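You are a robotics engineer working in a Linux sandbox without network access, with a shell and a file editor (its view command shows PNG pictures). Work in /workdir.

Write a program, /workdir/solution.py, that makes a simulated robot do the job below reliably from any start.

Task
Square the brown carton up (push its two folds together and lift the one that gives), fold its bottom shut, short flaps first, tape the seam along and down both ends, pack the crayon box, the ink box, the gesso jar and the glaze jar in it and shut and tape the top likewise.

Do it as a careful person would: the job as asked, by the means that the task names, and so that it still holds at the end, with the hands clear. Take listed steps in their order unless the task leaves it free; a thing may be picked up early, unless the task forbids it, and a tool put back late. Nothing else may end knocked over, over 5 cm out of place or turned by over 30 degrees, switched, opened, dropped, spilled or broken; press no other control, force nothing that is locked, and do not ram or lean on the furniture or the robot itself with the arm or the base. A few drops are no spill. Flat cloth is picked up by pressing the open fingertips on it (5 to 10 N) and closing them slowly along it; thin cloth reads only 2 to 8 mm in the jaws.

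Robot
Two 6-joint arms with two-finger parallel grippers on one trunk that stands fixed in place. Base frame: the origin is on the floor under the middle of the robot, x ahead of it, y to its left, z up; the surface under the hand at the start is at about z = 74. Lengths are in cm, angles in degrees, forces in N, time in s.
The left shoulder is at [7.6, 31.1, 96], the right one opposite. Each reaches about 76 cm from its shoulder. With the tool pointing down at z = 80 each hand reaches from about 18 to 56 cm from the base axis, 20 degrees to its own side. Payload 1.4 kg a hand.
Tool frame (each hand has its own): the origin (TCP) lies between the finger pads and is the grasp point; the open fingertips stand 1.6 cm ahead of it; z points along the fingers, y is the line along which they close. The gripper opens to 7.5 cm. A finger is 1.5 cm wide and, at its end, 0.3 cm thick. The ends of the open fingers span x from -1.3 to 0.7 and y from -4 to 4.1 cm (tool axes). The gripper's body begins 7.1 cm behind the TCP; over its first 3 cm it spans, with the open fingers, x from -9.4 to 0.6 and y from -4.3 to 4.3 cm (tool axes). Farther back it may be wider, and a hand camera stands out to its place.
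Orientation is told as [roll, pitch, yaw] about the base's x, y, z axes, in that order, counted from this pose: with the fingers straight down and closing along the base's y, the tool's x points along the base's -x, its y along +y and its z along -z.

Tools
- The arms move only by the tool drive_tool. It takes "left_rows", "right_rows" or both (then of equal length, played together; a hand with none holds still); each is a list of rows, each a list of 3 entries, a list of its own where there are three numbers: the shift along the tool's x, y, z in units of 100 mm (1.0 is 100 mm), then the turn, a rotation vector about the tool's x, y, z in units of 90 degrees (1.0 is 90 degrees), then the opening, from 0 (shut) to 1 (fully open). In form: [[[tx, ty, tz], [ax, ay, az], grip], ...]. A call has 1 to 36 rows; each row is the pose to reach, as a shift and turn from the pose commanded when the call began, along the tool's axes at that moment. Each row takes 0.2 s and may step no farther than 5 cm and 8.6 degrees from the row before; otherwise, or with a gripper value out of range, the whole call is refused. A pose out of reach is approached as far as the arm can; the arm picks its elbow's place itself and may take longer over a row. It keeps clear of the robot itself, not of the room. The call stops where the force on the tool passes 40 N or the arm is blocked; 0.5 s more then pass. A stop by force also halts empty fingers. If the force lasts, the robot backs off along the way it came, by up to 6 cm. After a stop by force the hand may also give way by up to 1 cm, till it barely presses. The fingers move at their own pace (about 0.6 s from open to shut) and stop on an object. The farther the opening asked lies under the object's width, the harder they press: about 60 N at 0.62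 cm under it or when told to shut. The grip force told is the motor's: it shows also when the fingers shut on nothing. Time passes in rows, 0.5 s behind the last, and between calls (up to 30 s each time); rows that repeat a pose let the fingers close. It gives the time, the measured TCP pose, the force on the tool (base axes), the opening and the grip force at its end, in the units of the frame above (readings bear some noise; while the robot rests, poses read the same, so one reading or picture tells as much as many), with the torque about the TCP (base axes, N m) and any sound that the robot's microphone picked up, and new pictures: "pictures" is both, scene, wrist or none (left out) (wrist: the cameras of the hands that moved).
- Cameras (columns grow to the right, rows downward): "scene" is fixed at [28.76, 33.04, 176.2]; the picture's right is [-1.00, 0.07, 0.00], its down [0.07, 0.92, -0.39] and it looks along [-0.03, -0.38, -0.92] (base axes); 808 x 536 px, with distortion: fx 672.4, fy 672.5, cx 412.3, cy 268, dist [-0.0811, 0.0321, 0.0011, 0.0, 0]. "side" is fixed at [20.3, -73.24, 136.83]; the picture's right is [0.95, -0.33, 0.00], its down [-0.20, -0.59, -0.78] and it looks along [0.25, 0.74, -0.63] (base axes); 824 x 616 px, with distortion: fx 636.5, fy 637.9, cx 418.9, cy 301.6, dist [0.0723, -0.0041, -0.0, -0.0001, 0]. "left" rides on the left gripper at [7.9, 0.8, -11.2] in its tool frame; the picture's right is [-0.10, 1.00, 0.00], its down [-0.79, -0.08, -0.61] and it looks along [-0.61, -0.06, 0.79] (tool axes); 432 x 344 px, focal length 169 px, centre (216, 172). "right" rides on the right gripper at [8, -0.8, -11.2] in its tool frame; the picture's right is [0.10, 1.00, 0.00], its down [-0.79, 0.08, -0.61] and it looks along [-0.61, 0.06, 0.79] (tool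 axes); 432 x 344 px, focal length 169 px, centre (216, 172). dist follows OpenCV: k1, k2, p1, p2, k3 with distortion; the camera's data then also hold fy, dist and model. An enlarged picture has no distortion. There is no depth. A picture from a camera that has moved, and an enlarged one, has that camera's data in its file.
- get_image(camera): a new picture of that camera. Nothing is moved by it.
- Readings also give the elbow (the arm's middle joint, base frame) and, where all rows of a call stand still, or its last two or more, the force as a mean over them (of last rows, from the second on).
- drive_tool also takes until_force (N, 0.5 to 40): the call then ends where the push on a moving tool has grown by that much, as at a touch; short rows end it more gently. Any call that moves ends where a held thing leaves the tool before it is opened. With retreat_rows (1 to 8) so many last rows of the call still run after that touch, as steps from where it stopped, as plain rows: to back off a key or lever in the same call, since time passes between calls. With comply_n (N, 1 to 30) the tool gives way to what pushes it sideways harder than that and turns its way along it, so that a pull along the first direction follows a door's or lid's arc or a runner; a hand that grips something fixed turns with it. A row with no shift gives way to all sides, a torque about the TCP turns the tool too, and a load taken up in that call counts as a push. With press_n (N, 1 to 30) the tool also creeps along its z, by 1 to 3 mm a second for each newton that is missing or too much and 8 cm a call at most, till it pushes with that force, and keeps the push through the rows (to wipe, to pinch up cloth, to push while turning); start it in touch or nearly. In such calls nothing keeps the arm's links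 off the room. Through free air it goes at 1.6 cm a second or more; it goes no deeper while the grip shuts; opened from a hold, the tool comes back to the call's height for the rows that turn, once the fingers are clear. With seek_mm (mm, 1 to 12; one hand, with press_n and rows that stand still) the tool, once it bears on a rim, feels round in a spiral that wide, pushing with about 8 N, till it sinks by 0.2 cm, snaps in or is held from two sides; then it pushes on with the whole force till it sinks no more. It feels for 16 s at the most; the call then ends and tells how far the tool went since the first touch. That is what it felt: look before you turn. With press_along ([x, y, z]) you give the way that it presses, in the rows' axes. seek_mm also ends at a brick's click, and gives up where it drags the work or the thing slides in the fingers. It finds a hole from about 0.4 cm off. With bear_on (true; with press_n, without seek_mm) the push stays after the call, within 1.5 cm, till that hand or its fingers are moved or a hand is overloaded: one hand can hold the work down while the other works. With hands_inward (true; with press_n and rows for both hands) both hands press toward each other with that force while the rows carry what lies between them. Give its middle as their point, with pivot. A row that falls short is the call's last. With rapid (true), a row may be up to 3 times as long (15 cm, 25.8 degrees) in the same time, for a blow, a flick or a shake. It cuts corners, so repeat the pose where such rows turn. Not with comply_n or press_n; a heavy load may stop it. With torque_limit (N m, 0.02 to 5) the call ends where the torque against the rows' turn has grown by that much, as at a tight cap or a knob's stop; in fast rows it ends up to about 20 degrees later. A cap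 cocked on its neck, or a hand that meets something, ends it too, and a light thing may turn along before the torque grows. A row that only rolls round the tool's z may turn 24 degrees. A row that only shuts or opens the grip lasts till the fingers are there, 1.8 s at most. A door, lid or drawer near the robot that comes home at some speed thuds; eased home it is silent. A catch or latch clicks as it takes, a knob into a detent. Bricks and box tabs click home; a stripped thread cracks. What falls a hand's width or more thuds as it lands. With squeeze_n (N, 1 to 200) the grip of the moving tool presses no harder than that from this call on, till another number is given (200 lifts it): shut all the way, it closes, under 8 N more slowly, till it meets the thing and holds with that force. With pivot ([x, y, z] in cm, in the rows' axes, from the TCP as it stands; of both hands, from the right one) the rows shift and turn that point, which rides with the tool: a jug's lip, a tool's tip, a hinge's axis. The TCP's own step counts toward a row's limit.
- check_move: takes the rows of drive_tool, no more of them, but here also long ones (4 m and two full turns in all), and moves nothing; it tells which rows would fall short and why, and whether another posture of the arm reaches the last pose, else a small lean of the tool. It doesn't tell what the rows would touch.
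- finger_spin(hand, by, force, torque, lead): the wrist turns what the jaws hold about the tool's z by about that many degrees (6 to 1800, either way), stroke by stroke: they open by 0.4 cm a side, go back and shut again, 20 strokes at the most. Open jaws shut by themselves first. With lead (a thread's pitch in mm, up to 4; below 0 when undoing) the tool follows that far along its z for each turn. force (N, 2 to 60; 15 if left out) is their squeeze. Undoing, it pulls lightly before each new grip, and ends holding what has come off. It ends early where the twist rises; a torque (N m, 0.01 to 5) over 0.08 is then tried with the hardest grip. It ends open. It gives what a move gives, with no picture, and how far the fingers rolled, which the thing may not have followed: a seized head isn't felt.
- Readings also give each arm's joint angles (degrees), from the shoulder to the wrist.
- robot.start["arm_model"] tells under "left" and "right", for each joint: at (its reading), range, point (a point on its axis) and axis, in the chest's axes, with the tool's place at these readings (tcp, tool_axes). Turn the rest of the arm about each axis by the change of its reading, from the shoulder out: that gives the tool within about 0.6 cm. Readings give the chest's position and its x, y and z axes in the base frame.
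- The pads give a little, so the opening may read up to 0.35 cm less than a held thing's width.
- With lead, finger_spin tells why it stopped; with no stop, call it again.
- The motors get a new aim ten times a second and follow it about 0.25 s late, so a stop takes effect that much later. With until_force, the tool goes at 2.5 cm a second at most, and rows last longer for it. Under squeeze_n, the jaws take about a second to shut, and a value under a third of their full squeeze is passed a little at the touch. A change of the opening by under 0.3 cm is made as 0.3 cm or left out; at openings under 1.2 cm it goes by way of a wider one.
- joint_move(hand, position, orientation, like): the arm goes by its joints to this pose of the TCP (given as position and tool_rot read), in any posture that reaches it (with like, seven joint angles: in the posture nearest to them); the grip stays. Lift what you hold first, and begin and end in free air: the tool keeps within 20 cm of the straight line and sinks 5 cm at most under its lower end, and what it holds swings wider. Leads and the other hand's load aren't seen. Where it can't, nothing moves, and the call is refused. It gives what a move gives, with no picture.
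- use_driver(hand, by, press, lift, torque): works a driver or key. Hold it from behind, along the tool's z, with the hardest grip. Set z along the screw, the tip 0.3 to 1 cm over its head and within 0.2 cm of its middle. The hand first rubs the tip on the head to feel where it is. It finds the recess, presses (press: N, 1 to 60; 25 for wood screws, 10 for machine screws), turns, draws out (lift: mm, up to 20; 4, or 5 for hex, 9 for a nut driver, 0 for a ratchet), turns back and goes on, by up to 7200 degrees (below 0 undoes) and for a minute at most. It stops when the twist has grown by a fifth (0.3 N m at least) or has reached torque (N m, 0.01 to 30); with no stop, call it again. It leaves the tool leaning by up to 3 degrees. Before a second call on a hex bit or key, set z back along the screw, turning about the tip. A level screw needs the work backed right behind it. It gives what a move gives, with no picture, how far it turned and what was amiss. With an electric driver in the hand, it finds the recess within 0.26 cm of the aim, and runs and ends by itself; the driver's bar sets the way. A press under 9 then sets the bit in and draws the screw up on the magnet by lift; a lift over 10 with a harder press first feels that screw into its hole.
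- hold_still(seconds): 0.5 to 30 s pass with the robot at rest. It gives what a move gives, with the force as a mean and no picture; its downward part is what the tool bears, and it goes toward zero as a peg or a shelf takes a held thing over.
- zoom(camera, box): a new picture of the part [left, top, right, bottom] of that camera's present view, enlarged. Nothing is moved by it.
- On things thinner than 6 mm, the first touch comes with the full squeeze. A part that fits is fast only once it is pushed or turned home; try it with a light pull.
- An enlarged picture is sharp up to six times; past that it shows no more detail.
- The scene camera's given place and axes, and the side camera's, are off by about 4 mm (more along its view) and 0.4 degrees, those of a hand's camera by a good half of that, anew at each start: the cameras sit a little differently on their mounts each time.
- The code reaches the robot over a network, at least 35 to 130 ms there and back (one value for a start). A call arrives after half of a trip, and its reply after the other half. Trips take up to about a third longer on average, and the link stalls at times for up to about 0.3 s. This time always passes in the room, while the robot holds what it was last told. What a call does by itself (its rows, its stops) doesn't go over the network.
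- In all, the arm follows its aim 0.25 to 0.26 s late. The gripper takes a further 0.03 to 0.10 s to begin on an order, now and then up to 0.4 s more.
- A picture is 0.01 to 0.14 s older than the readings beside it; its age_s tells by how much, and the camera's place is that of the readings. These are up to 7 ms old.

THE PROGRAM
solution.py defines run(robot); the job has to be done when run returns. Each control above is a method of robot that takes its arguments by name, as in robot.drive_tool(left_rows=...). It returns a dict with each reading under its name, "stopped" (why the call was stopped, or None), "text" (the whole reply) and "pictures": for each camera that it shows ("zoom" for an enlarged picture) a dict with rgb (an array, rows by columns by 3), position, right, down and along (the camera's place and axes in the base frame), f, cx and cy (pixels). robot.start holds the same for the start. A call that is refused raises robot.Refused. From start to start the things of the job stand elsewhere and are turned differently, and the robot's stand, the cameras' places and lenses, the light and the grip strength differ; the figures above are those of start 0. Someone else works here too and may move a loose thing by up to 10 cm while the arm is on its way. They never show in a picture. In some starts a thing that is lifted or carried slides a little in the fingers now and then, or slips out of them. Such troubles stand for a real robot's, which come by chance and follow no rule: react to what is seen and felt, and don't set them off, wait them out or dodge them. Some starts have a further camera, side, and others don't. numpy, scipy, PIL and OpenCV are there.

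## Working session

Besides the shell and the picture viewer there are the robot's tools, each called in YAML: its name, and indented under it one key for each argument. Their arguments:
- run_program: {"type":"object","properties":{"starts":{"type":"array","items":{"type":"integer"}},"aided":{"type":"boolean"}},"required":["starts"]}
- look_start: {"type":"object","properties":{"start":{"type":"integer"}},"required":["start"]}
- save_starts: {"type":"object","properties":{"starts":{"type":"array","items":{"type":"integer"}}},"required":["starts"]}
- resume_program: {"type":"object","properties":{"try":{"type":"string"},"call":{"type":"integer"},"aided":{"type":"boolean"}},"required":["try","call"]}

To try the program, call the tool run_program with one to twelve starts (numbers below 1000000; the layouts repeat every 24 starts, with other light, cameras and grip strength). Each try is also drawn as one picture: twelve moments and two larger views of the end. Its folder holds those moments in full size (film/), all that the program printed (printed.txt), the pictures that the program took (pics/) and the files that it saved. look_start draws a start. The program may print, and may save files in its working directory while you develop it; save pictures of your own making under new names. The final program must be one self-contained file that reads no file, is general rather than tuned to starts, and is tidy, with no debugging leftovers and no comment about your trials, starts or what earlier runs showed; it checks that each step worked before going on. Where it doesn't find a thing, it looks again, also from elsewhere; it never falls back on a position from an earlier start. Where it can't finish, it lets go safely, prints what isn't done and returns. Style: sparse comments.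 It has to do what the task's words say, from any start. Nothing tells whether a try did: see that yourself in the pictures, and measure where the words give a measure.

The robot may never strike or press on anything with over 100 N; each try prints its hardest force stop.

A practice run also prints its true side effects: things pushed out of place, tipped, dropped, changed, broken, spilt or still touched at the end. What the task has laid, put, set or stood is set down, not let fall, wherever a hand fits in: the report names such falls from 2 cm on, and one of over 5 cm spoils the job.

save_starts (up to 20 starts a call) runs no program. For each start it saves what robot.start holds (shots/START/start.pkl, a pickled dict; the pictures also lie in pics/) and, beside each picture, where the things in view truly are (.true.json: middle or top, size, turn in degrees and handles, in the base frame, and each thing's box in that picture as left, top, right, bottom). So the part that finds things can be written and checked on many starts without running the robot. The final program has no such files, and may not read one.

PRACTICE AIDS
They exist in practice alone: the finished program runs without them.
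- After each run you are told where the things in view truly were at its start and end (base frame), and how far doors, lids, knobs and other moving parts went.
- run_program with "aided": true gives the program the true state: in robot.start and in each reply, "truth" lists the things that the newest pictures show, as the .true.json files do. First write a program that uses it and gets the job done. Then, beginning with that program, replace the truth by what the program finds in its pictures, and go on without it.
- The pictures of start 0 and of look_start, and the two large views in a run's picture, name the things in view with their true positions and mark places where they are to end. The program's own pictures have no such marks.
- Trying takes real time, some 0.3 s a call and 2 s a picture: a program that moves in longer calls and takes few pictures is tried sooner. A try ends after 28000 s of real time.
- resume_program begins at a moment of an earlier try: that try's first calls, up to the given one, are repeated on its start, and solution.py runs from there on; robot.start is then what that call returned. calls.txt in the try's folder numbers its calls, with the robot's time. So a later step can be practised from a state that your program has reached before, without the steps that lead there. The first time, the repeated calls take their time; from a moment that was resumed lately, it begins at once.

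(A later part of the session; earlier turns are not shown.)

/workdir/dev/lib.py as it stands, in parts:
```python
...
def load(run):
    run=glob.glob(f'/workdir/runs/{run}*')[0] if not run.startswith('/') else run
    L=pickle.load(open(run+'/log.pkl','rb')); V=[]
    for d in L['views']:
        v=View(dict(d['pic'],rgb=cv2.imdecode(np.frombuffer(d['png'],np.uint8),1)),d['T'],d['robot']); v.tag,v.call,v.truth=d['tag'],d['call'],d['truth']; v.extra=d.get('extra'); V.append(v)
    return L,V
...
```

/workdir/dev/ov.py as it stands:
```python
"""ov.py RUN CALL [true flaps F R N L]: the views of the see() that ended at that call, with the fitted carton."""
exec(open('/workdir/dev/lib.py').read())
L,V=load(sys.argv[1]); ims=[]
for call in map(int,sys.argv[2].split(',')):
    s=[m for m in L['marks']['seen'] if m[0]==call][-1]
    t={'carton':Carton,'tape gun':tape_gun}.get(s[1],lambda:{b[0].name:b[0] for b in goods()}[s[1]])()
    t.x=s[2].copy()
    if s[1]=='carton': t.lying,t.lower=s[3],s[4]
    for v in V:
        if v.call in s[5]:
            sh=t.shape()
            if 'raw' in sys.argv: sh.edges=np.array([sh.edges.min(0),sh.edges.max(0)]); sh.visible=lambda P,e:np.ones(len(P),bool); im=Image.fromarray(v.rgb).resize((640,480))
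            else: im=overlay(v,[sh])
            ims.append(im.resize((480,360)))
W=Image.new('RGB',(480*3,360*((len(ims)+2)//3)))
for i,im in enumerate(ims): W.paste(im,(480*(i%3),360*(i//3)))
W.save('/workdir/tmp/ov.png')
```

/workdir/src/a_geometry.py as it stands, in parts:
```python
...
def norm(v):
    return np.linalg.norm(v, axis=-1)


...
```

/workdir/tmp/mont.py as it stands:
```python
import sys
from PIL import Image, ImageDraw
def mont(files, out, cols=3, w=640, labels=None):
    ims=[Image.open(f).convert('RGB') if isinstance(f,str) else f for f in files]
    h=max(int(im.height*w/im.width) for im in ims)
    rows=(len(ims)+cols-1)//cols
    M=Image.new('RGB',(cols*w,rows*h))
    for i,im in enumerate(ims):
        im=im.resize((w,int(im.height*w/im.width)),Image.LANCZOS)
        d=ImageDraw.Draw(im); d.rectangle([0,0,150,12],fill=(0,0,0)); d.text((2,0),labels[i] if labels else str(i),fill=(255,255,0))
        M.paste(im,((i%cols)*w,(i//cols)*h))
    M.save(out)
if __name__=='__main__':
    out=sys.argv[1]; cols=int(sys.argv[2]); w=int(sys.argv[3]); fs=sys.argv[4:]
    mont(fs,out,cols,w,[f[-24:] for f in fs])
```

```bash
cd /workdir; cat src/b_view.py
```

```text
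# ---------------------------------------------------------------- pictures

# Ranges of hue (degrees), saturation and value.
COLOURS = {'card': ((24, 46), (60, 190), (25, 300)), 'mat': ((72, 195), (17, 140), (30, 300)),
           'blue': ((198, 268), (30, 300), (20, 300)), 'red': ((-40, 14), (45, 300), (25, 300)),
           'yellow': ((38, 64), (120, 300), (90, 300)), 'white': ((-99, 400), (-99, 32), (195, 300)),
           'tape': ((20, 44), (110, 300), (20, 300)), 'dark': ((-99, 400), (-99, 300), (-99, 105))}


class View:
    """A picture with its camera, and the balls that stand for the robot in it."""

    def __init__(self, picture, T=None, robot=np.zeros((0, 4))):
        self.picture, self.robot = picture, robot
        self.rgb = np.ascontiguousarray(picture['rgb'], np.uint8)
        self.size = np.array(self.rgb.shape[1::-1])
        self.T = pose(picture['position'], axes(picture['along'], np.array(picture['right']))) if T is None else T
        self.eye = self.T[:3, 3]
        self.K = np.array([[picture['f'], 0, picture['cx'] - 0.5], [0, picture.get('fy', picture['f']), picture['cy'] - 0.5], [0, 0, 1]])
        self.dist = np.array(picture.get('dist', np.zeros(5)), float)
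        self.cache = {}

    def at(self, T):
        return View(self.picture, T, self.robot)

    def scale(self, p):
        return self.K[0, 0] / norm(p - self.eye)

    def pixels(self, P):
        Q = (np.asarray(P) - self.eye) @ self.T[:3, :3]
        depth = np.maximum(Q[..., 2], 1e-3)
        x, y = Q[..., 0] / depth, Q[..., 1] / depth
        if self.dist.any():
            k1, k2, p1, p2, k3 = self.dist
            r2 = np.minimum(x * x + y * y, 1.5)
            gain = 1 + r2 * (k1 + r2 * (k2 + r2 * k3))
            x, y = x * gain + 2 * p1 * x * y + p2 * (r2 + 2 * x * x), y * gain + p1 * (r2 + 2 * y * y) + 2 * p2 * x * y
        return np.stack([x * self.K[0, 0] + self.K[0, 2], y * self.K[1, 1] + self.K[1, 2]], -1)

    def rays(self, uv):
        """Directions in the camera's own axes."""
        flat = cv2.undistortPoints(np.asarray(uv, float).reshape(-1, 1, 2), self.K, self.dist).reshape(-1, 2)
        return unit(np.column_stack([flat, np.ones(len(flat))]))

    def unhidden(self):
        """1 where the robot does not cover the picture."""
        if 'unhidden' not in self.cache:
            width, height = self.size // 4
            rays = self.rays(np.mgrid[:height, :width][::-1].reshape(2, -1).T * 4 + 1.5) @ self.T[:3, :3].T
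            to = self.robot[:, :3] - self.eye
            far = norm(to) > self.robot[:, 3] + 2.5
            limit = np.sqrt(1 - ((self.robot[far, 3] + 0.3) / norm(to[far])) ** 2)
            free = (rays @ unit(to[far]).T < limit).all(1).reshape(height, width)
            self.cache['unhidden'] = cv2.resize(free.astype(np.float32), tuple(self.size))
        return self.cache['unhidden']

    def colour(self, name):
        """From -1 to 1: how well each pixel has that colour; 0 where the robot is in the way."""
        if name not in self.cache:
            hsv = cv2.cvtColor(cv2.GaussianBlur(self.rgb, (0, 0), 1.0), cv2.COLOR_RGB2HSV).astype(np.float32)
            hsv[..., 0] = (2 * hsv[..., 0] + 60) % 360 - 60
            low, high = np.array(COLOURS[name], np.float32).T
            depth = np.minimum(hsv - low, high - hsv) / np.float32([4, 12, 12])
            self.cache[name] = np.clip(depth.min(2), -1, 1) * self.unhidden()
        return self.cache[name]

    def edges(self, blur):
        """Edges as the cosine and sine of twice their direction, spread by `blur` pixels."""
        if 'edges' not in self.cache:
            smooth = cv2.GaussianBlur(self.rgb.astype(np.float32), (0, 0), 1.1)
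            dx, dy = cv2.Sobel(smooth, -1, 1, 0), cv2.Sobel(smooth, -1, 0, 1)
            channel = (dx ** 2 + dy ** 2).argmax(2)[..., None]
            dx, dy = (np.take_along_axis(d, channel, 2)[..., 0] for d in (dx, dy))
            strength, angle = cv2.cartToPolar(dx, dy)
            ridge = cv2.Canny(np.int16(4 * dx), np.int16(4 * dy), 20, 40, L2gradient=True) > 0
            weight = ridge * strength ** 2 / (strength ** 2 + 22 ** 2) / np.maximum(abs(np.cos(angle)), abs(np.sin(angle)))
            self.cache['edges'] = -np.dstack([np.cos(2 * angle), np.sin(2 * angle)]) * (weight * self.unhidden())[..., None]
        blur = max(1.0, round(2 * blur) / 2)
        if blur not in self.cache:
            spread = cv2.GaussianBlur(self.cache['edges'], (0, 0), blur) * (2.5 * blur)
            self.cache[blur] = (spread / (1 + norm(spread) ** 4)[..., None] ** 0.25).astype(np.float32)
        return self.cache[blur]

    def sample(self, layer, P):
        return cv2.remap(layer, self.pixels(P).astype(np.float32), None, cv2.INTER_LINEAR)


class Solid:
    """A convex prism with points strewn along its edges and over its ends."""

    def __init__(self, outline, z0, z1, colour, step):
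        A = np.array(outline, float)
        D = np.roll(A, -1, 0) - A
        out = unit(np.column_stack([D[:, 1], -D[:, 0], np.zeros(len(A))]))
        self.planes = np.vstack([np.column_stack([out, -(out[:, :2] * A).sum(1)]), [0, 0, 1, -z1], [0, 0, -1, z0]])
        lines = [(np.r_[a, z], np.r_[d, 0]) for a, d in zip(A, D) for z in (z0, z1)]
        if len(A) == 4:
            lines += [(np.r_[a, z0], (z1 - z0) * EZ) for a in A]
        edges = [(a + s * d, unit(d)) for a, d in lines for n in [round(norm(d) / step + 0.1)] for s in (np.arange(n) + 0.5) / n]
        self.edges, self.along = np.array(edges).transpose(1, 0, 2)
        low, high = A.min(0), A.max(0)
        counts = np.ceil((high - low) / (2 * step)).astype(int)
        grid = low + (high - low) * (np.array(list(np.ndindex(*counts))) + 0.5) / counts
        grid = grid[(grid @ self.planes[:-2, :2].T + self.planes[:-2, 3] < -0.1).all(1)]
        self.faces = np.array([np.r_[p, z] for p in grid for z in (z0, z1)] if colour else []).reshape(-1, 3)
        self.colour = colour


def slab(low, high, colour, step):
    return Solid([low[:2], (high[0], low[1]), high[:2], (low[0], high[1])], low[2], high[2], colour, step)


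def drum(middle, radius, z0, z1, colour, step):
    turns = np.linspace(0, 360, max(8, round(6 * radius / step)), endpoint=False)
    return Solid(np.array(middle) + radius * np.column_stack([cos(turns), sin(turns)]), z0, z1, colour, step)


class Shape:
    """Placed solids, to be compared with pictures."""

    def __init__(self, parts, screens=()):
        self.edges = np.vstack([at(T, solid.edges) for solid, T in parts])
        self.along = np.vstack([solid.along @ T[:3, :3].T for solid, T in parts])
        self.faces = np.vstack([at(T, solid.faces) for solid, T in parts])
        self.colours = np.array([solid.colour for solid, _ in parts for _ in solid.faces])
        planes = [solid.planes @ inv(T) for solid, T in [*parts, *screens]]
        self.planes, self.firsts = np.vstack(planes), np.cumsum([0] + [len(p) for p in planes[:-1]])
        self.middle = self.edges.mean(0)

    def gap(self, balls):
        outside = self.planes[:, :3] @ balls[:, :3].T + self.planes[:, 3:]
        return (np.maximum.reduceat(outside, self.firsts) - balls[:, 3]).min()

    def visible(self, P, eye):
        outside = self.planes[:, :3] @ P.T + self.planes[:, 3:] + 0.04
        rate = self.planes[:, :3] @ (eye - P).T
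        reach = -outside / np.where(rate == 0, 1e-9, rate)
        enter = np.maximum.reduceat(np.where(rate < 0, reach, 0), self.firsts)
        leave = np.minimum.reduceat(np.where(rate >= 0, reach, 1), self.firsts)
        return (np.maximum(enter, 0) >= np.minimum(leave, 1)).all(0)

    def matches(self, view, blur, shifts):
        """The edge points in sight, how much of an edge each stands for, and for each shift how well each is matched."""
        seen = self.visible(self.edges, view.eye)
        P, scale = self.edges[seen], view.scale(self.middle)
        if not len(P):
            return P, np.zeros(0), np.zeros((len(shifts), 0)), np.zeros((len(shifts), 0))
        run = (view.pixels(P + 0.01 * self.along[seen]) - view.pixels(P)) / (0.01 * scale)
        angle = 2 * np.arctan2(run[:, 1], run[:, 0])
        found = view.sample(view.edges(blur * scale), P + shifts[:, None])
        return (P, np.minimum(1, 1.5 * norm(run)), found[..., 0] * np.cos(angle) + found[..., 1] * np.sin(angle),
                view.sample(view.unhidden(), P + shifts[:, None]))

    def compare(self, view, blur, shifts=np.zeros((1, 3))):
        """For each shift: the match of edges, that of colours, and the share of the shape that is in sight."""
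        _, weight, match, sight = self.matches(view, blur, shifts)
        colour, seen = np.zeros(len(shifts)), self.visible(self.faces, view.eye)
        for name in set(self.colours[seen]):
            P = self.faces[seen & (self.colours == name)]
            colour = colour + view.sample(view.colour(name), P + shifts[:, None]).sum(1) / len(self.faces)
        return np.array([match @ weight / len(self.edges), colour, sight @ weight / len(self.edges)])

    def explains(self, views):
        """The length of the pictures' edges that it accounts for, each counted once, less what it wrongly expects."""
        total = 0.0
        for view in views:
            P, _, match, sight = self.matches(view, 0.25, np.zeros((1, 3)))
            uv = view.pixels(P) / view.scale(self.middle)
            total += ((match - 0.3 * sight) / np.maximum(1 - norm(uv[:, None] - uv), 0).sum(1)).sum()
        return total

    def score(self, views, blur, shifts=np.zeros((1, 3))):
        return sum([1, 0.5, -0.15] @ self.compare(view, blur, shifts) * min(1, view.scale(self.middle) / 7) for view in views)

    def quality(self, views):
        """The share of the edges in sight that is found, likewise of the colour, and how much is in sight."""
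        edge, colour, sight = sum(self.compare(view, 0.15)[:, 0] for view in views)
        return edge / max(sight, 1e-3), colour / max(sight, 1e-3), sight


def clearest(shape, views, count):
    worth = lambda view: shape.compare(view, 0.4)[2, 0] * min(view.scale(shape.middle), 9) * unit(view.eye - shape.middle)[2]
    return sorted(views, key=worth, reverse=True)[:count]


def sweep(build, guess, views, reach, turn, turn_step):
    """The best place (x, y, yaw, ...) on a grid round the guess."""
    line = np.arange(-round(reach / 0.7), round(reach / 0.7) + 1) * 0.7
    shifts = np.array([(x, y, 0) for x in line for y in line if x * x + y * y <= (reach + 0.5) ** 2])
    best = (-np.inf, None)
    for yaw in np.arange(-round(turn / turn_step), round(turn / turn_step) + 1) * turn_step:
        x = np.array(guess, float)
        x[2] += yaw
        scores = build(x).score(views, 0.5, shifts)
        x[:2] += shifts[scores.argmax(), :2]
        best = max(best, (scores.max(), x), key=lambda entry: entry[0])
    return best[1]


def refine(build, guess, views, steps, blurs=(0.4, 0.2, 0.1)):
    """Climbs to the best match, one parameter at a time; a step of 0 leaves a parameter alone."""
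    x = np.array(guess, float)
    for blur in blurs:
        best = build(x).score(views, blur)[0]
        for size in (blur, blur / 2):
            for _ in range(5):
                before = best
                for move in np.diag(np.array(steps, float) * size)[np.flatnonzero(steps)]:
                    for trial in (x + move, x - move):
                        score = build(trial).score(views, blur)[0]
                        if score > best:
                            best, x = score, trial
                            break
                if best == before:
                    break
    return x


def colour_plan(views, name, z):
    """How far the views agree on a colour at height z, on a grid of 1 cm. Also gives the grid's points."""
    X, Y = np.mgrid[15:95, -80:50]
    P = np.dstack([X, Y, np.full(X.shape, z)])
    steep = [np.clip(-unit(P - view.eye)[..., 2], 0, 1) ** 2 for view in views]
    votes = sum(view.sample(view.colour(name), P) * w for view, w in zip(views, steep))
    voters = sum(view.sample(view.unhidden(), P) * w for view, w in zip(views, steep))
    return (votes + voters) / 2 / (voters + 0.1), P[..., :2]
```

```bash
cd /workdir; cat dev/lib.py dev/tail.py; python3 dev/ov.py 071_start318 273,285,289
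```

```text
import glob,os,sys,pickle,time,json
for f in sorted(glob.glob('/workdir/src/*.py')): exec(compile(open(f).read(),f,'exec'))
from PIL import Image, ImageDraw
sys.path.insert(0,'/workdir/tmp')
from mont import mont
np.set_printoptions(suppress=True, precision=2, linewidth=200)
def load(run):
    run=glob.glob(f'/workdir/runs/{run}*')[0] if not run.startswith('/') else run
    L=pickle.load(open(run+'/log.pkl','rb')); V=[]
    for d in L['views']:
        v=View(dict(d['pic'],rgb=cv2.imdecode(np.frombuffer(d['png'],np.uint8),1)),d['T'],d['robot']); v.tag,v.call,v.truth=d['tag'],d['call'],d['truth']; v.extra=d.get('extra'); V.append(v)
    return L,V
def plan_rgb(v,T,x0,x1,y0,y1,step):
    X,Y=np.meshgrid(np.arange(x0,x1,step),np.arange(y1,y0,-step))
    uv=v.pixels(at(T,np.dstack([X,Y,0*X]))).astype(np.float32)
    return cv2.remap(v.rgb,uv[...,0],uv[...,1],cv2.INTER_CUBIC)
def gridded(img,x0,y1,step,every=2):
    im=Image.fromarray(img); d=ImageDraw.Draw(im,'RGBA')
    for x in range(int(np.ceil(x0/every))*every,int(x0+img.shape[1]*step),every):
        c=(x-x0)/step; d.line([c,0,c,im.height],fill=(255,255,0,70)); d.text((c+2,2),f'{x}',fill=(0,0,255))
    for y in range(int(y1//every)*every,int(y1-img.shape[0]*step),-every):
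        r=(y1-y)/step; d.line([0,r,im.width,r],fill=(255,255,0,70)); d.text((2,r),f'{y}',fill=(0,0,255))
    return im
def overlay(v,shapes,margin=25,crop=True,colour=(255,0,255)):
    im=Image.fromarray(v.rgb); U=[v.pixels(s.edges[s.visible(s.edges,v.eye)]) for s in shapes]; A=np.vstack(U)
    lo=np.maximum(A.min(0)-margin,0) if crop else np.zeros(2); hi=np.minimum(A.max(0)+margin,v.size) if crop else v.size
    if (hi-lo).min()<8: lo,hi=np.zeros(2),v.size
    m=(lo+hi)/2; h=max((hi-lo)[0]/4,(hi-lo)[1]/3); lo=np.round(m-[2*h,1.5*h]); hi=np.round(m+[2*h,1.5*h])
    k=640/(hi-lo)[0]; im=im.crop((*lo,*hi)).resize((640,480),Image.BICUBIC); d=ImageDraw.Draw(im)
    for u in A: c=(u+0.5-lo)*k; d.ellipse([*(c-1.1),*(c+1.1)],fill=colour)
    return im


# ================= development harness =================
import pickle, base64, zlib, time as _time, traceback
np.set_printoptions(suppress=True, precision=2, linewidth=200, legacy='1.25')


class Recorder:
    def __init__(self, robot, base):
        self.robot, self.count, self.Refused, self.start = robot, base, robot.Refused, robot.start
        self.truth, self.log, self.views, self.marks, self.notes = {}, [], [], {}, []
        self.time = 0
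        self.take(robot.start, 'start', {})

    def take(self, r, name, kw):
        for t in r.get('truth', []):
            self.truth[t['name'].replace('brown carton ', '')] = dict(t, call=self.count)
        self.time = r.get('time', self.time)
        self.log.append(dict({k: v for k, v in r.items() if k not in ('pictures', 'truth')}, call=self.count, name=name))

    def __getattr__(self, name):
        def call(**kw):
            r = getattr(self.robot, name)(**kw)
            self.count += 1
            self.take(r, name, kw)
            if r.get('stopped'):
                say('STOP', r['stopped'][:140])
            if 'thud' in str(r.get('heard', '')):
                say('THUD', name)
            return r
        return call


def keep(view, tag, extra=None):
    pic = {k: v for k, v in view.picture.items() if k != 'rgb'}
    REC.views.append(dict(pic=pic, png=cv2.imencode('.jpg', view.rgb, [1, 97])[1].tobytes(), T=view.T, robot=view.robot, tag=tag, call=REC.count, truth=dict(REC.truth), extra=extra))


def say(*a):
    REC.notes.append(' '.join(map(str, [f'#{REC.count} t{REC.time:.0f}', *[('%.2f' % x if isinstance(x, float) else x) for x in a]])))


def freeze(o, memo):
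    if isinstance(o, Recorder): return ('$robot',)
    if isinstance(o, View): return ('$view', {k: v for k, v in o.picture.items() if k != 'rgb'}, o.rgb.shape)
    if isinstance(o, (Bench, Rig, Arm, Thing)):
        if id(o) in memo: return ('$ref', memo[id(o)])
        memo[id(o)] = len(memo)
        return ('$obj', type(o).__name__, memo[id(o)], {k: freeze(v, memo) for k, v in o.__dict__.items() if k not in ('solids', 'play')})
    if isinstance(o, dict): return {k: freeze(v, memo) for k, v in o.items() if k not in ('pictures', 'truth')}
    if isinstance(o, list) or isinstance(o, tuple) and any(isinstance(v, Thing) for v in o): return [freeze(v, memo) for v in o]
    return o


def thaw(o, memo, fresh):
    if isinstance(o, tuple) and o and isinstance(o[0], str) and o[0][0] == '$':
        if o[0] == '$robot': return REC
        if o[0] == '$view': return View(dict(o[1], rgb=np.zeros(o[2], np.uint8)))
        if o[0] == '$ref': return memo[o[1]]
        cls = Job if o[1] == 'Job' else type(fresh[o[3]['name']]) if 'name' in o[3] else globals()[o[1]]
        obj = memo[o[2]] = cls.__new__(cls)
        if 'name' in o[3]: obj.__dict__.update(fresh[o[3]['name']].__dict__)
        obj.__dict__.update({k: thaw(v, memo, fresh) for k, v in o[3].items() if not ('name' in o[3] and k in ('steps',))})
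        return obj
    if isinstance(o, dict): return {k: thaw(v, memo, fresh) for k, v in o.items()}
    if isinstance(o, list): return [thaw(v, memo, fresh) for v in o]
    return o


def true_state(thing):
    T = REC.truth
    if thing.name == 'carton':
        out = []
        if 'left wall' in T and 'right wall' in T:
            a, b = (np.array(T[n]['centre']) for n in ('left wall', 'right wall'))
            out += ['true', (a + b) / 2, 'axis', np.array(T['left wall']['axis']), 'age', REC.count - min(T['left wall']['call'], T['right wall']['call'])]
        if 'left wall' in T: out += ['corner', T['left wall']['now']]
        if 'brown carton' in T: out += ['yaw', T['brown carton']['yaw'], 'tilt', T['brown carton']['tilt']]
        out += [{n.replace(' flap', ''): int(t['now']) for n, t in T.items() if 'flap' in n and abs(t['now']) > 3}]
        return out
    t = T.get({'tape gun': 'red tape gun'}.get(thing.name, thing.name))
    if not t: return []
    if thing.name == 'tape gun': return ['handle', at(thing.frame(), HANDLE)[:2], 'true', np.array(t['handles'][0]), t['yaw'], t.get('tilt')]
    return ['true', np.array(t['centre']), t['yaw'], t.get('tilt')]


def instrument():
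    fit, see, view, inspect = Thing.fit, Bench.see, Rig.view, Bench.inspect

    def fit2(self, *a, **k):
        x, q = fit(self, *a, **k); self.last_quality = q
        if q < FOUND: say('  poor fit', self.name, x, q)
        return x, q

    def see2(self, thing, *a, **k):
        views = see(self, thing, *a, **k)
        say('  see', thing.name, thing.x, 'q', float(thing.last_quality), len(views), *true_state(thing))
        REC.marks.setdefault('seen', []).append((REC.count, thing.name, thing.x.copy(), getattr(thing, 'lying', None), np.array(getattr(thing, 'lower', 0)), [v.call for v in views if hasattr(v, 'call')]))
        return views

    def view2(self, camera, *a, **k):
        v = view(self, camera, *a, **k); v.call = REC.count
        if REC.keeping: keep(v, camera)
        return v
    Thing.fit, Bench.see, Rig.view = fit2, see2, view2
    globals()['note'] = lambda *a: say('   .', *[{k: np.round(v, 2) for k, v in x.items()} if isinstance(x, dict) else x for x in a])
    globals()['print'] = lambda *a: say('PRINT', *a)


def run(robot):
    global REC
    import builtins
    REC = Recorder(robot, BASE)
    instrument()
    if STATE:
        fresh = [Carton(), tape_gun(), Leaflet(), *[w[0] for w in goods()]]
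        job = thaw(pickle.loads(zlib.decompress(base64.b64decode(STATE))), {}, {t.name: t for t in fresh})
        job.__dict__.setdefault('held', {}); job.rig.__dict__.setdefault('aims', {}); job.rig.__dict__.setdefault('weight', dict.fromkeys(SIGN, (ZERO, ZERO)))
    else:
        job = Job(REC)
    t0 = _time.time()
    try:
        for k in range(FIRST, min(LAST + 1, len(STEPS))):
            REC.marks[k] = (REC.count, zlib.compress(pickle.dumps(freeze(job, {}))))
            REC.keeping = k > 0
            say('==', k, STEPS[k][0])
            STEPS[k][1](job)
            if k == 0: say('table', job.table, 'front', job.front, 'leaflet', job.leaflet.x, *[(t.name[:4], t.x[:3].round(1).tolist()) for t in [job.carton, job.gun] + job.loose])
        REC.marks[k + 1] = (REC.count, zlib.compress(pickle.dumps(freeze(job, {}))))
        if 'extra' in globals(): extra(job)
        builtins.print('ok', REC.count, int(REC.time), int(_time.time() - t0))
    except Exception as e:
        say(traceback.format_exc()[-900:]); builtins.print('FAILED', k, repr(e))
    finally:
        pickle.dump(dict(log=REC.log, views=REC.views, marks=REC.marks), open('log.pkl', 'wb'))
        open('notes.txt', 'w').write('\n'.join(REC.notes) + '\n')
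```

View /workdir/tmp/ov.png

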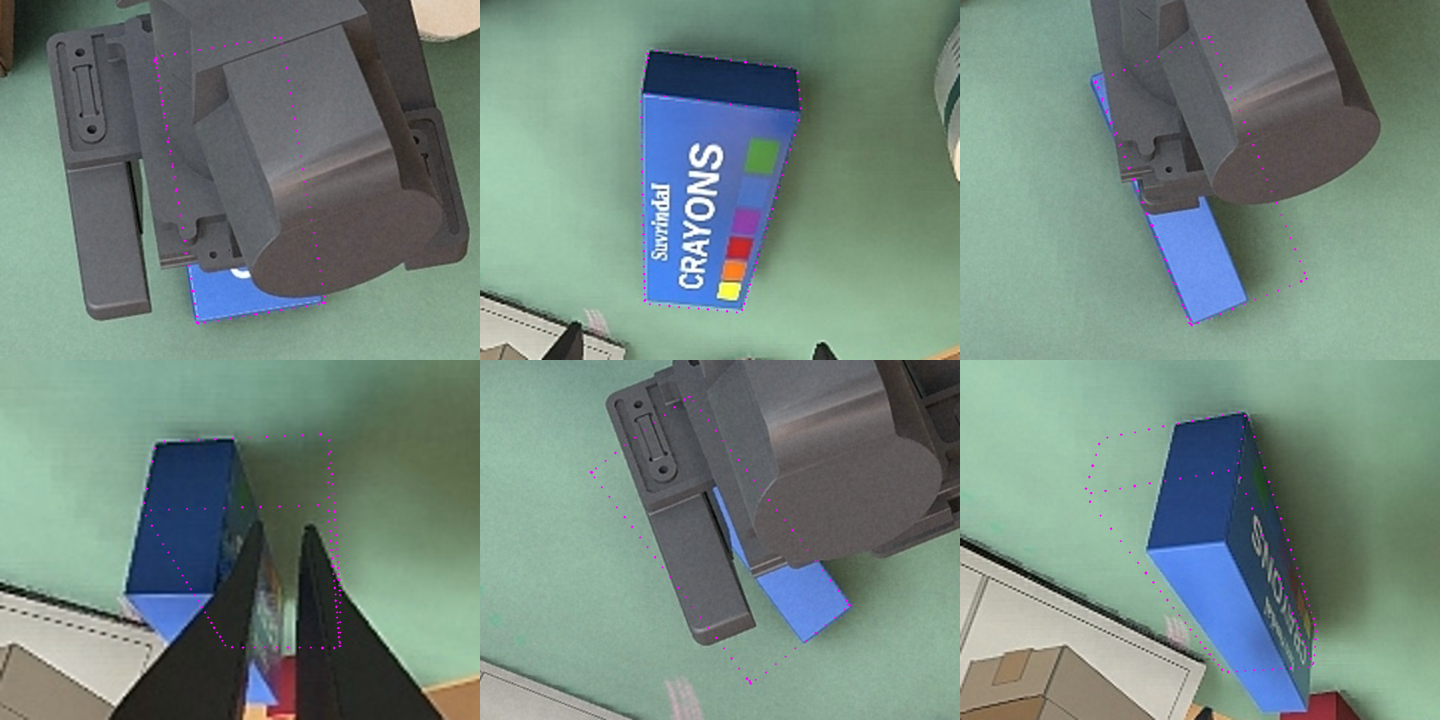

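```bash
cd /workdir; cat > tmp/an318.py <<'E'
import pickle,sys,numpy as np
for run,a,b,side in [('318',272,283,'right'),('320',317,325,'left'),('334',260,267,'left'),('312',380,387,'right')]:
    L=pickle.load(open(f'runs/071_start{run}/log.pkl','rb'))
    print('==',run)
    for r in L['log']:
        if a<=r['call']<=b and r['name']!='zoom':
            print(r['call'],r['name'],r['time'],r[side+'_position'],r[side+'_tool_rot'],r[side+'_contact_force'],r[side+'_grip_width'],r.get('heard'),(r.get('stopped') or '')[:40])
E
python3 tmp/an318.py
```

```text
== 318
274 drive_tool 717.9 [50.31, 7.36, 79.95] [1.9, -29.8, 29.8] [-2.0, -1.2, -0.3] 7.5 None 
275 drive_tool 719.3 [50.22, 7.25, 78.59] [1.1, -29.5, 30.0] [-4.5, 0.2, 17.7] 7.48 None 
276 drive_tool 720.5 [50.26, 7.2, 78.23] [0.2, -29.6, 30.2] [-9.3, -2.2, 28.2] 7.48 None 
277 drive_tool 721.5 [50.27, 7.25, 78.2] [-0.5, -30.0, 30.3] [-8.7, -1.5, 27.4] 7.48 None 
278 drive_tool 722.6 [50.25, 7.31, 78.24] [-0.9, -30.4, 30.5] [-7.5, -2.2, 25.1] 7.5 None 
279 drive_tool 723.5 [50.25, 7.4, 78.22] [-1.4, -30.8, 30.7] [-6.7, -2.6, 24.8] 7.5 None 
280 drive_tool 724.6 [50.22, 7.45, 78.22] [-2.0, -31.4, 30.8] [-5.8, -1.4, 23.3] 7.5 None 
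281 drive_tool 727.4 [49.52, 8.06, 76.64] [1.7, -30.4, 30.1] [-1.0, -1.0, 1.9] 0.0 None 
282 drive_tool 728.6 [49.54, 7.93, 76.62] [1.1, -30.4, 30.4] [-1.1, -2.0, 4.2] 1.09 None 
283 drive_tool 730.0 [48.52, 7.2, 79.27] [1.3, -30.5, 30.2] [2.1, 1.3, -0.6] 1.1 None 
== 320
319 drive_tool 818.8 [53.23, 5.06, 83.99] [1.2, -35.1, -86.6] [2.5, -0.6, -0.7] 7.49 None 
320 drive_tool 820.6 [53.37, 2.71, 79.29] [1.4, -35.1, -86.9] [0.1, 0.2, -1.2] 7.49 None 
321 drive_tool 822.0 [53.35, 2.64, 76.81] [1.4, -35.1, -87.0] [0.2, -0.7, -0.2] 7.49 None 
322 drive_tool 823.0 [53.35, 2.64, 76.64] [1.3, -35.1, -86.9] [-0.3, -0.3, -0.3] 7.49 None 
323 drive_tool 825.8 [53.46, 2.64, 76.57] [1.3, -35.1, -86.9] [-0.9, 0.5, -0.2] 0.0 None 
324 drive_tool 827.0 [53.45, 2.68, 76.56] [1.3, -35.0, -86.8] [-0.6, 0.7, 0.1] 1.1 None 
325 drive_tool 828.4 [53.4, 4.43, 78.8] [1.2, -34.8, -86.7] [2.1, -0.7, -0.6] 1.1 None 
== 334
262 drive_tool 679.7 [64.29, 22.45, 79.03] [14.0, -49.2, -70.6] [-1.5, 0.0, 0.3] 7.49 None 
263 drive_tool 681.0 [64.38, 22.47, 76.58] [13.8, -49.2, -70.4] [0.7, -0.3, -0.7] 7.49 None 
264 drive_tool 682.0 [64.31, 22.45, 76.4] [13.8, -49.2, -70.4] [-0.1, 0.1, 2.5] 7.49 None 
265 drive_tool 684.5 [64.39, 22.52, 76.39] [14.1, -49.5, -70.4] [0.0, -0.4, 0.8] 0.0 None 
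266 drive_tool 685.6 [64.27, 22.48, 76.27] [13.9, -49.4, -70.2] [-0.9, 0.1, -0.5] 1.08 None 
267 drive_tool 687.0 [63.59, 23.6, 79.1] [14.0, -49.4, -70.1] [2.8, -0.2, -1.3] 1.08 None 
== 312
382 drive_tool 929.3 [27.35, 9.62, 80.52] [-0.9, -18.5, 77.7] [-0.3, -0.7, -0.1] 7.46 None 
383 drive_tool 930.7 [27.47, 9.71, 78.01] [-0.9, -18.6, 77.5] [1.1, 0.5, 0.2] 7.46 None 
384 drive_tool 931.7 [27.47, 9.7, 77.82] [-0.9, -18.6, 77.5] [0.1, -0.1, 0.9] 7.46 None 
385 drive_tool 934.9 [27.55, 9.63, 77.73] [-1.1, -18.5, 77.6] [0.3, 0.8, 0.8] 0.0 None 
386 drive_tool 936.1 [27.55, 9.64, 77.73] [-1.1, -18.5, 77.6] [-0.7, -0.7, -0.9] 1.08 None 
387 drive_tool 937.5 [27.41, 9.12, 80.64] [-1.1, -18.5, 77.5] [-1.2, 0.1, -0.9] 1.08 None 
```

```bash
cd /workdir; cat > tmp/lag.py <<'E'
import pickle,glob,numpy as np
out=[]
for f in sorted(glob.glob('runs/0[67][349]*/log.pkl')+glob.glob('runs/071*/log.pkl')):
    L=[r for r in pickle.load(open(f,'rb'))['log'] if r['name']=='drive_tool']
    for side in ('left','right'):
        z=np.array([r[side+'_position'] for r in L]); w=np.array([r[side+'_grip_width'] for r in L])
        for i in range(3,len(L)):
            if w[i-1]>4 and w[i]<w[i-1]-1.5 and z[i,2]<82:
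                j=i-1
                while j>i-8 and np.linalg.norm(z[j]-z[j-1])<1.0: j-=1
                d=z[j-1]-z[j]
                if np.linalg.norm(d[:2])<0.8 and 1<d[2]<3.2:
                    out.append((2.5-d[2],z[j,2]-z[i-1,2],i-j,L[j][side+'_contact_force'][2],L[i-1][side+'_contact_force'][2],f[5:17],L[i]['call'],w[i]))
print(len(out))
a=np.array([o[:5] for o in out]); print(np.percentile(a,[0,1,50,95,99,100],axis=0).round(2))
for o in sorted(out,reverse=True)[:8]: print(np.round(o[:5],2),o[5:])
E
python3 tmp/lag.py; cat src/g_fold.py
```

```text
490
[[-2.70e-01 -1.00e-01  1.00e+00 -1.30e+00 -1.30e+00]
 [-1.80e-01  0.00e+00  1.00e+00 -8.20e-01 -8.00e-01]
 [ 2.00e-02  0.00e+00  1.00e+00  3.00e-01  4.00e-01]
 [ 1.60e-01  3.30e-01  2.00e+00  2.25e+00  2.75e+00]
 [ 2.20e-01  4.10e-01  5.11e+00  3.81e+00  3.71e+00]
 [ 1.14e+00  4.60e-01  6.00e+00  1.77e+01  2.33e+01]]
[ 1.14  0.37  6.   17.7  23.3 ] ('071_start318', 281, np.float64(0.0))
[0.26 0.31 2.   0.3  1.  ] ('064_start82/', 322, np.float64(4.45))
[0.25 0.31 2.   3.3  3.3 ] ('069_start117', 159, np.float64(2.18))
[0.24 0.   1.   0.6  0.6 ] ('071_start322', 371, np.float64(4.86))
[0.23 0.38 2.   0.2  0.8 ] ('071_start314', 280, np.float64(4.94))
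[0.22 0.33 2.   0.5  1.1 ] ('071_start316', 324, np.float64(4.47))
[ 0.22  0.25  2.    0.9  -0.3 ] ('064_start74/', 309, np.float64(4.6))
[0.22 0.   1.   0.5  0.5 ] ('063_start60/', 369, np.float64(4.85))


# ---------------------------------------------------------------- squaring, turning and folding

# The corner of the shut fingertips that leads when a hand leans outward.
LEAD = {side: np.array([0.6, -0.3 * sign, 1.6]) for side, sign in SIGN.items()}
TIP_CORNER = 0.28
# Card springs back less the longer it has been held bent.
CREASE = 8.0
# Where the carton is best placed for each kind of work, and at what yaws.
FOLDING, TAPING, PACKING = ((44, -18), (0, 8)), ((41, -16), (45, 50, 40, 35)), ((39, -21), (10, 15, 20))
note = lambda *a: None


class Folder(Bench):
    fold_trim, taped = 0.3, False

    def push(self, side, T, force, point):
        return self.rig.arm[side].pushing(T, (force, point))

    def square(self):
        """Squeezes the two folds together, follows the right one up and bends it well past square."""
        rig, carton = self.rig, self.carton
        first, error = (2.0 if carton.x[4] < 7 else carton.x[4]), dict.fromkeys(SIGN, 0.0)
        left_fold = lambda: level(np.r_[carton.x[:2], self.table], carton.x[2]) @ pose((LENGTH + WIDTH * cos(first)) / 2 * EY)

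        def fold(side, corner):
            if side == 'left':
                return np.array([0, np.interp(corner, [10, 90], [0, 0.3]), np.interp(corner, [70, 105], [0.42, 0.55])])
            wall = WIDTH - np.interp(corner, [20, 60], [0, 0.4])
            return np.array([0, -LENGTH - wall * cos(corner), BOARD + wall * sin(corner) + self.fold_trim])

        def finger(side, W, corner, out, up, stance):
            along, lean, pitch = stance
            lean += np.interp(corner, [70, 105], [0, 42 - lean]) * (side == 'left')
            p = fold(side, corner) + [along, SIGN[side] * out, up + error[side]]
            return W @ pose(p, rot(EX, -SIGN[side] * lean)) @ tool(ZERO, pitch=pitch, point=LEAD[side])

        def choose_stance():
            blocks, places = self.neighbours(carton), ((first, 1, 0), (first, 1, 8), (75, 0, 0))
            room = lambda stance: min(self.merit(side, [finger(side, left_fold(), *place, stance) for place in places], blocks) for side in SIGN)
            return choose([(along, lean, pitch) for lean in (28, 22) for pitch in (23, 35) for along in (0, -2, 2, -4, 4)],
                          room, 0.3, 'take the folds')

        def squeezing(W, corner, most=16.0):
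            diagonal = fold('left', corner) - fold('right', corner)
            moment = min(12 + corner, 70)
            force = min(most, moment * norm(diagonal) / (LENGTH * WIDTH * sin(corner))) * unit(diagonal)
            if corner > 100:
                way = unit(unit(diagonal) + np.interp(corner, [100, 125], [0, 1]) * (np.array([0, 0.3, -1]) - unit(diagonal)))
                force = way * moment / WIDTH / (way @ [0, sin(corner), cos(corner)])
            forces = {'left': -force[1] * EY, 'right': force}
            return {side: self.push(side, finger(side, W, corner, 0, 0, stance), W[:3, :3] @ forces[side], LEAD[side]) for side in SIGN}

        def tip(side):
            return at(inv(W) @ rig.tcp(side), LEAD[side]) - error[side] * EZ

        rig.grip = dict.fromkeys(SIGN, 0.0)
        self.hover(carton, lambda: {side: finger(side, left_fold(), first, 1, 8, choose_stance()) for side in SIGN})
        W, stance = left_fold(), choose_stance()
        beside = lambda out, up: {side: finger(side, W, first, out, up, stance) for side in SIGN}
        rig.glide(beside(1, 3), beside(1, 0.8), cm=1.5)
        low = [side for side in SIGN if fold(side, first)[2] < 2]
        for depth in (0.3, 0.1):
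            sunk = {side: finger(side, W, first, 1, TIP_CORNER - depth - fold(side, first)[2], stance) for side in low}
            rig.glide({side: self.push(side, sunk[side], -3 * EZ, LEAD[side]) for side in low}, cm=0.4, rest=1)
            error.update({side: error[side] + tip(side)[2] - TIP_CORNER for side in low})
            note('touch', error, rig.now['left_contact_force'], rig.now['right_contact_force'])
        rig.glide(beside(1, 0.5))
        trims = rig.settle(beside(0.6, 0), LEAD)
        note('settled', tip('left'), tip('right'), trims)
        rig.glide({side: moved(T, trims[side]) for side, T in beside(-0.8, 0).items()}, cm=0.3, rest=1)
        note('touching', tip('left'), tip('right'))
        W = W @ pose(EY * np.mean([tip(side)[1] - fold(side, first)[1] for side in SIGN]))
        half = max(first, 45)
        corners = [first] + [a for a in (3, 4, 5, 6, 7, 8.5, 10, 13, 16, 20, 24, 28, 32, 36, 40, 45) if a > first]
        opening = [squeezing(W, first, 4)] + [squeezing(W, a, min(16, 9 + a)) for a in corners]
        rig.glide(*opening, cm=0.7, rest=1)
        slack = norm(tip('left') - tip('right')) - norm(fold('left', half) - fold('right', half))
        note('slack', slack)
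        if not -4.5 < slack < 1.4:
            rig.glide(*(opening[::-2] if slack > 0 else []), beside(1.5, 0.5), cm=1)
            self.fold_trim += 0.2 if slack > 0 else -0.25
            raise Trouble('the carton did not give' if slack > 0 else 'a fingertip slipped off its fold')
        x, y, _ = self.spots(True)[0]
        goal = level([x, min(y + LENGTH / 2, W[1, 3] - 5 * (first < 45)), self.table])
        carton.x[:5] = x, goal[1, 3] - LENGTH / 2, 0, self.table, 90
        rig.glide(*[squeezing(moved(blend(W, goal, s), 0.6 * EZ), half) for s in np.linspace(0, 1, 8)], cm=1, deg=3)
        rig.glide(*[squeezing(goal, a) for a in np.linspace(half, 105, 24)], cm=1, rest=1)
        rig.glide(*[{'left': finger('left', goal, 105, out, up, stance)} for out, up in ((0.5, 0.3), (5, 5), (10, 9))], cm=1.5)
        rig.glide(*[{'right': squeezing(goal, a)['right']} for a in np.linspace(105, 135, 14)], cm=1)
        rig.wait(CREASE)
        back = [blend(finger('right', goal, a, 0, 0, stance), squeezing(goal, a)['right'], (a - 85) / 75) for a in np.linspace(135, 85, 16)]
        rig.glide(*[{'right': T} for T in back + [finger('right', goal, 75, 2, 2, stance)]], cm=1.2)

    def turn(self, goals, tipping):
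        """Takes the carton between two fingertips to one of the goals (x, y, yaw), if told so tipping it away from the robot."""
        rig, carton = self.rig, self.carton
        outline = at(inv(carton.frame()), carton.shape().edges)
        balance = (cos(carton.x[5:]).mean() - cos(carton.lower).mean()) * 1.25 * EZ
        hold = balance if not tipping else balance - 4.2 * carton.frame()[:3, :3].T @ rot(EZ, carton.x[2]) @ EX
        squeeze, blocks = 7 if tipping or self.taped else 5, self.neighbours(carton)
        # Set askew, the fingertips are nearer on a turned carton, and keep an untaped one from folding flat again.
        askew = 0.06 * carton.x[2] * (not tipping) if self.taped else 0.2 * carton.lying + 0.03 * (90 - carton.x[4])
        inward, walls = unit([askew * self.taped, LENGTH / 2, 0]), [Touched(carton.shape())]

        def hand(side, goal, stance, s, out, lift, force=0.0):
            (pitch, last_pitch), lean, swing = stance
            x, y, yaw = carton.x[:3] + s * (goal - carton.x[:3])
            R = rot(EZ, yaw) @ rot(EY, 90 * s * tipping) @ rot(EZ, -carton.x[2]) @ carton.frame()[:3, :3]
            K, sign = pose([x, y, self.table - (outline @ R[2]).min() + lift], R), SIGN[side]
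            p = hold + sign * np.array([askew, LENGTH / 2 + BOARD + out, 0])
            T = tool(at(K, p), yaw * (1 - swing), pitch + s * (last_pitch - pitch), -sign * lean, sign * 12, LEAD[side])
            return self.push(side, T, -sign * force * R @ inward, LEAD[side])

        def stance(side, goal):
            pitches = [(62, -5), (62, 5), (55, 5), (70, 15), (62, 20), (62, 30)] if tipping else [(30, 30), (45, 45), (15, 15), (45, 20), (20, 45)]
            places = [(0, 4, 4), (0, 3, 0), (1, 3, 0)] + [(s, 0, 0.7, squeeze) for s in np.linspace(0, 1, 5)]
            room = lambda stance: min(self.merit(side, [hand(side, goal, stance, *place) for place in places], blocks),
                                      self.merit(side, [hand(side, goal, stance, 0, 1.4, 0)], walls))
            return best(product(pitches, (40, 33, 48), (0, 0.4) if tipping else (0, 0.4, 0.6, 0.85)), room, 0.7)

        rig.grip = dict.fromkeys(SIGN, 0.0)
        goal = choose(goals[:24:2], lambda goal: min(stance(side, goal)[0] for side in SIGN), 0.7, 'take the carton')
        self.hover(carton, lambda: {side: hand(side, goal, stance(side, goal)[1], 0, 4, 4) for side in SIGN})
        stances = {side: stance(side, goal)[1] for side in SIGN}
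        note('stances', goal, *stances.values())
        hands = lambda *where: {side: hand(side, goal, stances[side], *where) for side in SIGN}
        rig.glide(hands(0, 2.5, 0), cm=1.5)
        rig.glide(hands(0, 0, 0), hands(0, 0, 0, squeeze), cm=0.6, rest=1)
        if abs(norm(np.subtract(*[at(rig.tcp(side), LEAD[side]) for side in SIGN])) - LENGTH) > 2.2:
            raise Trouble('the fingertips missed the carton')
        way = [hands(s, 0, min(0.7, 7 * s) * tipping, squeeze) for s in np.linspace(0, 1, 17)[1:]]
        end = [hands(1, 0, -0.2, squeeze), hands(1, 0, 0), hands(1, 3, 0)]
        carton.x[:3] = goal
        if tipping:
            carton.tip_over()
        rig.glide(*way, cm=1.2, deg=4)
        rig.glide(*end[:2], cm=0.5)
        rig.glide(*end[2:], cm=1)

    def make_room(self, room, place, least):
        """Moves the carton until it stands square and has enough room(spot)."""
        for _ in range(3):
            here = room(self.carton.x[:3]) if abs(self.carton.x[4] - 90) < 9 else -np.inf
            spots = self.ranked(room, *place) if here < least else []
            if not spots or room(spots[0]) < here + 0.5:
                return
            note('make room', here, spots[0], room(spots[0]))
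            self.turn(spots, False)
            self.inspect()

    def fold_short_flaps(self):
        """Bends both short flaps in at once, so that the carton stays put, and far enough for them to stay there."""
        rig, carton = self.rig, self.carton
        self.make_room(self.folding_room(self.neighbours(carton)), FOLDING, 0.2)
        first, last, rest = min(carton.x[5 + flap] for flap in SHORT), 122, 70

        def finger(side, stance, angle, off=0.0, up=0.0, force=0.0):
            sign, rim = SIGN[side], carton.rim()
            pitch, lean, across = stance
            lean += np.interp(angle, [-40, 0, 120], [30, 15, 0])
            along, normal = np.array([0, -sign * sin(angle), cos(angle)]), np.array([0, sign * cos(angle), sin(angle)])
            point = TIP + 0.6 * max(sin(angle), 0) * EX
            p = [across, sign * LENGTH / 2, up - BOARD] + 6.3 * along + (BOARD + off) * normal
            return self.push(side, rim @ tool(p, 0, pitch, -sign * lean, point=point), -force * rim[:3, :3] @ normal, point)

        def stance(side):
            blocks = self.neighbours(carton)
            shapes = {a: blocks + [Touched(carton.bent(SHORT, a))] for a in np.linspace(0, last, 4)}
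            room = lambda stance: min(self.merit(side, [finger(side, stance, first, 4), finger(side, stance, rest - 20, 0, 6)], blocks),
                                      *(self.merit(side, [finger(side, stance, a)], shapes[a]) for a in shapes))
            return choose(product((30, 22, 38, 46), (17, 25, 33), (1, 2.5, -0.5)), room, 0.4, 'bend the short flaps')

        rig.grip = dict.fromkeys(SIGN, 0.0)
        self.hover(carton, lambda: {side: finger(side, stance(side), first, 4) for side in SIGN})
        stances = {side: stance(side) for side in SIGN}
        note('stances', *stances.values())
        fingers = lambda *where: {side: finger(side, stances[side], *where) for side in SIGN}
        sweep = [fingers(a, 0, 0, min(0.04 * (a - first), 3)) for a in np.arange(last, first, -8)[::-1]]
        rig.glide(fingers(first, 4), *sweep, cm=1.2)
        rig.wait(CREASE)
        rig.glide(*[fingers(a) for a in np.linspace(last, rest - 20, 5)[1:]], fingers(rest - 20, 0, 6), cm=1.5)
        carton.x[[5 + flap for flap in SHORT]] = rest

    def flap_pinch(self, rim, flap, tilt, angle, out=0.0):
        """The left hand round the left end of a long flap."""
        sign = 1 if flap == FAR else -1
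        F = rim @ pose([sign * (WIDTH - BOARD) / 2, 0, 0], rot(EY, -sign * angle))
        return F @ pose([0, 9 + out, 5.5], rot(EX, tilt) @ axes(-EY, -EZ)) @ pose(-TIP)

    def flap_tilt(self, rim, flap, blocks, first=0.0):
        """The room that the best tilt of that hand leaves, and the tilt."""
        places = (first, 6), (first, 0), (42, 6), (60, 0), (78, 0)
        room = lambda tilt: self.merit('left', [self.flap_pinch(rim, flap, tilt, *place) for place in places], blocks, 0.5)
        return best((20, 24, 28) if flap == FAR else (10, 20, 28, 35), room, 1)

    def folding_room(self, blocks):
        return lambda spot: min(self.flap_tilt(self.carton.rim(spot), flap, blocks, min(self.carton.x[5 + flap], 0))[0] for flap in LONG)

    def fold_long_flap(self, flap, pick_goal=None):
        """Bends a long flap in over the short ones; if told so, then draws the carton by it to pick_goal(tilt)."""
        rig, carton = self.rig, self.carton
        self.make_room(self.folding_room(self.neighbours(carton)), FOLDING, -0.2)
        first, tilt = carton.x[5 + flap], lambda: self.flap_tilt(carton.rim(), flap, self.neighbours(carton), first)[1]
        pinch = lambda angle, out=0.0: {'left': self.flap_pinch(carton.rim(), flap, chosen, angle, out)}
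        bending = lambda angle: {'left': self.push('left', pinch(angle)['left'], -3 * EZ, TIP)}
        holder = lambda back: {'right': carton.rim() @ tool([2.3, 0, -1.2], 0, 28, point=TIP + [0.6, 0, back])}
        holding = max(carton.x[5 + FAR], carton.x[5 + NEAR]) < 25
        rig.grip = {'left': 0.5, 'right': 1.0}
        self.hover(carton, lambda: {'left': self.flap_pinch(carton.rim(), flap, tilt(), first, 6), **(holder(11.5) if holding else {})})
        chosen = tilt()
        goal = pick_goal(chosen) if pick_goal else None
        note('tilt', chosen, goal)
        rig.glide(pinch(first), cm=1.5)
        if not 0.05 < rig.jaws('left', 0.0, squeeze_n=40) < 0.9:
            raise Trouble('the fingers missed the flap')
        if holding:
            rig.glide(holder(6), cm=2)
            rig.glide(holder(0), cm=0.7)
            rig.glide(*map(bending, np.linspace(first, 47, 8)), cm=0.7)
            rig.glide(holder(13), cm=2)
        rig.glide(*map(bending, np.linspace(47 if holding else first, 78, 8)), cm=0.7)
        rig.wait(CREASE)
        rig.glide(*map(pinch, np.linspace(78, 42, 6)), cm=0.8)
        carton.x[5 + flap] = 42
        if goal is not None:
            stations, start = [], carton.x[:3].copy()
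            for s in np.linspace(0, 1, 9):
                carton.x[:3] = start + s * (goal - start)
                stations.append(pinch(42))
            rig.glide(*stations, cm=1.2, deg=3, rest=1)
        rig.jaws('left', 0.3)
        rig.glide(pinch(42, 6), cm=1.5)
```

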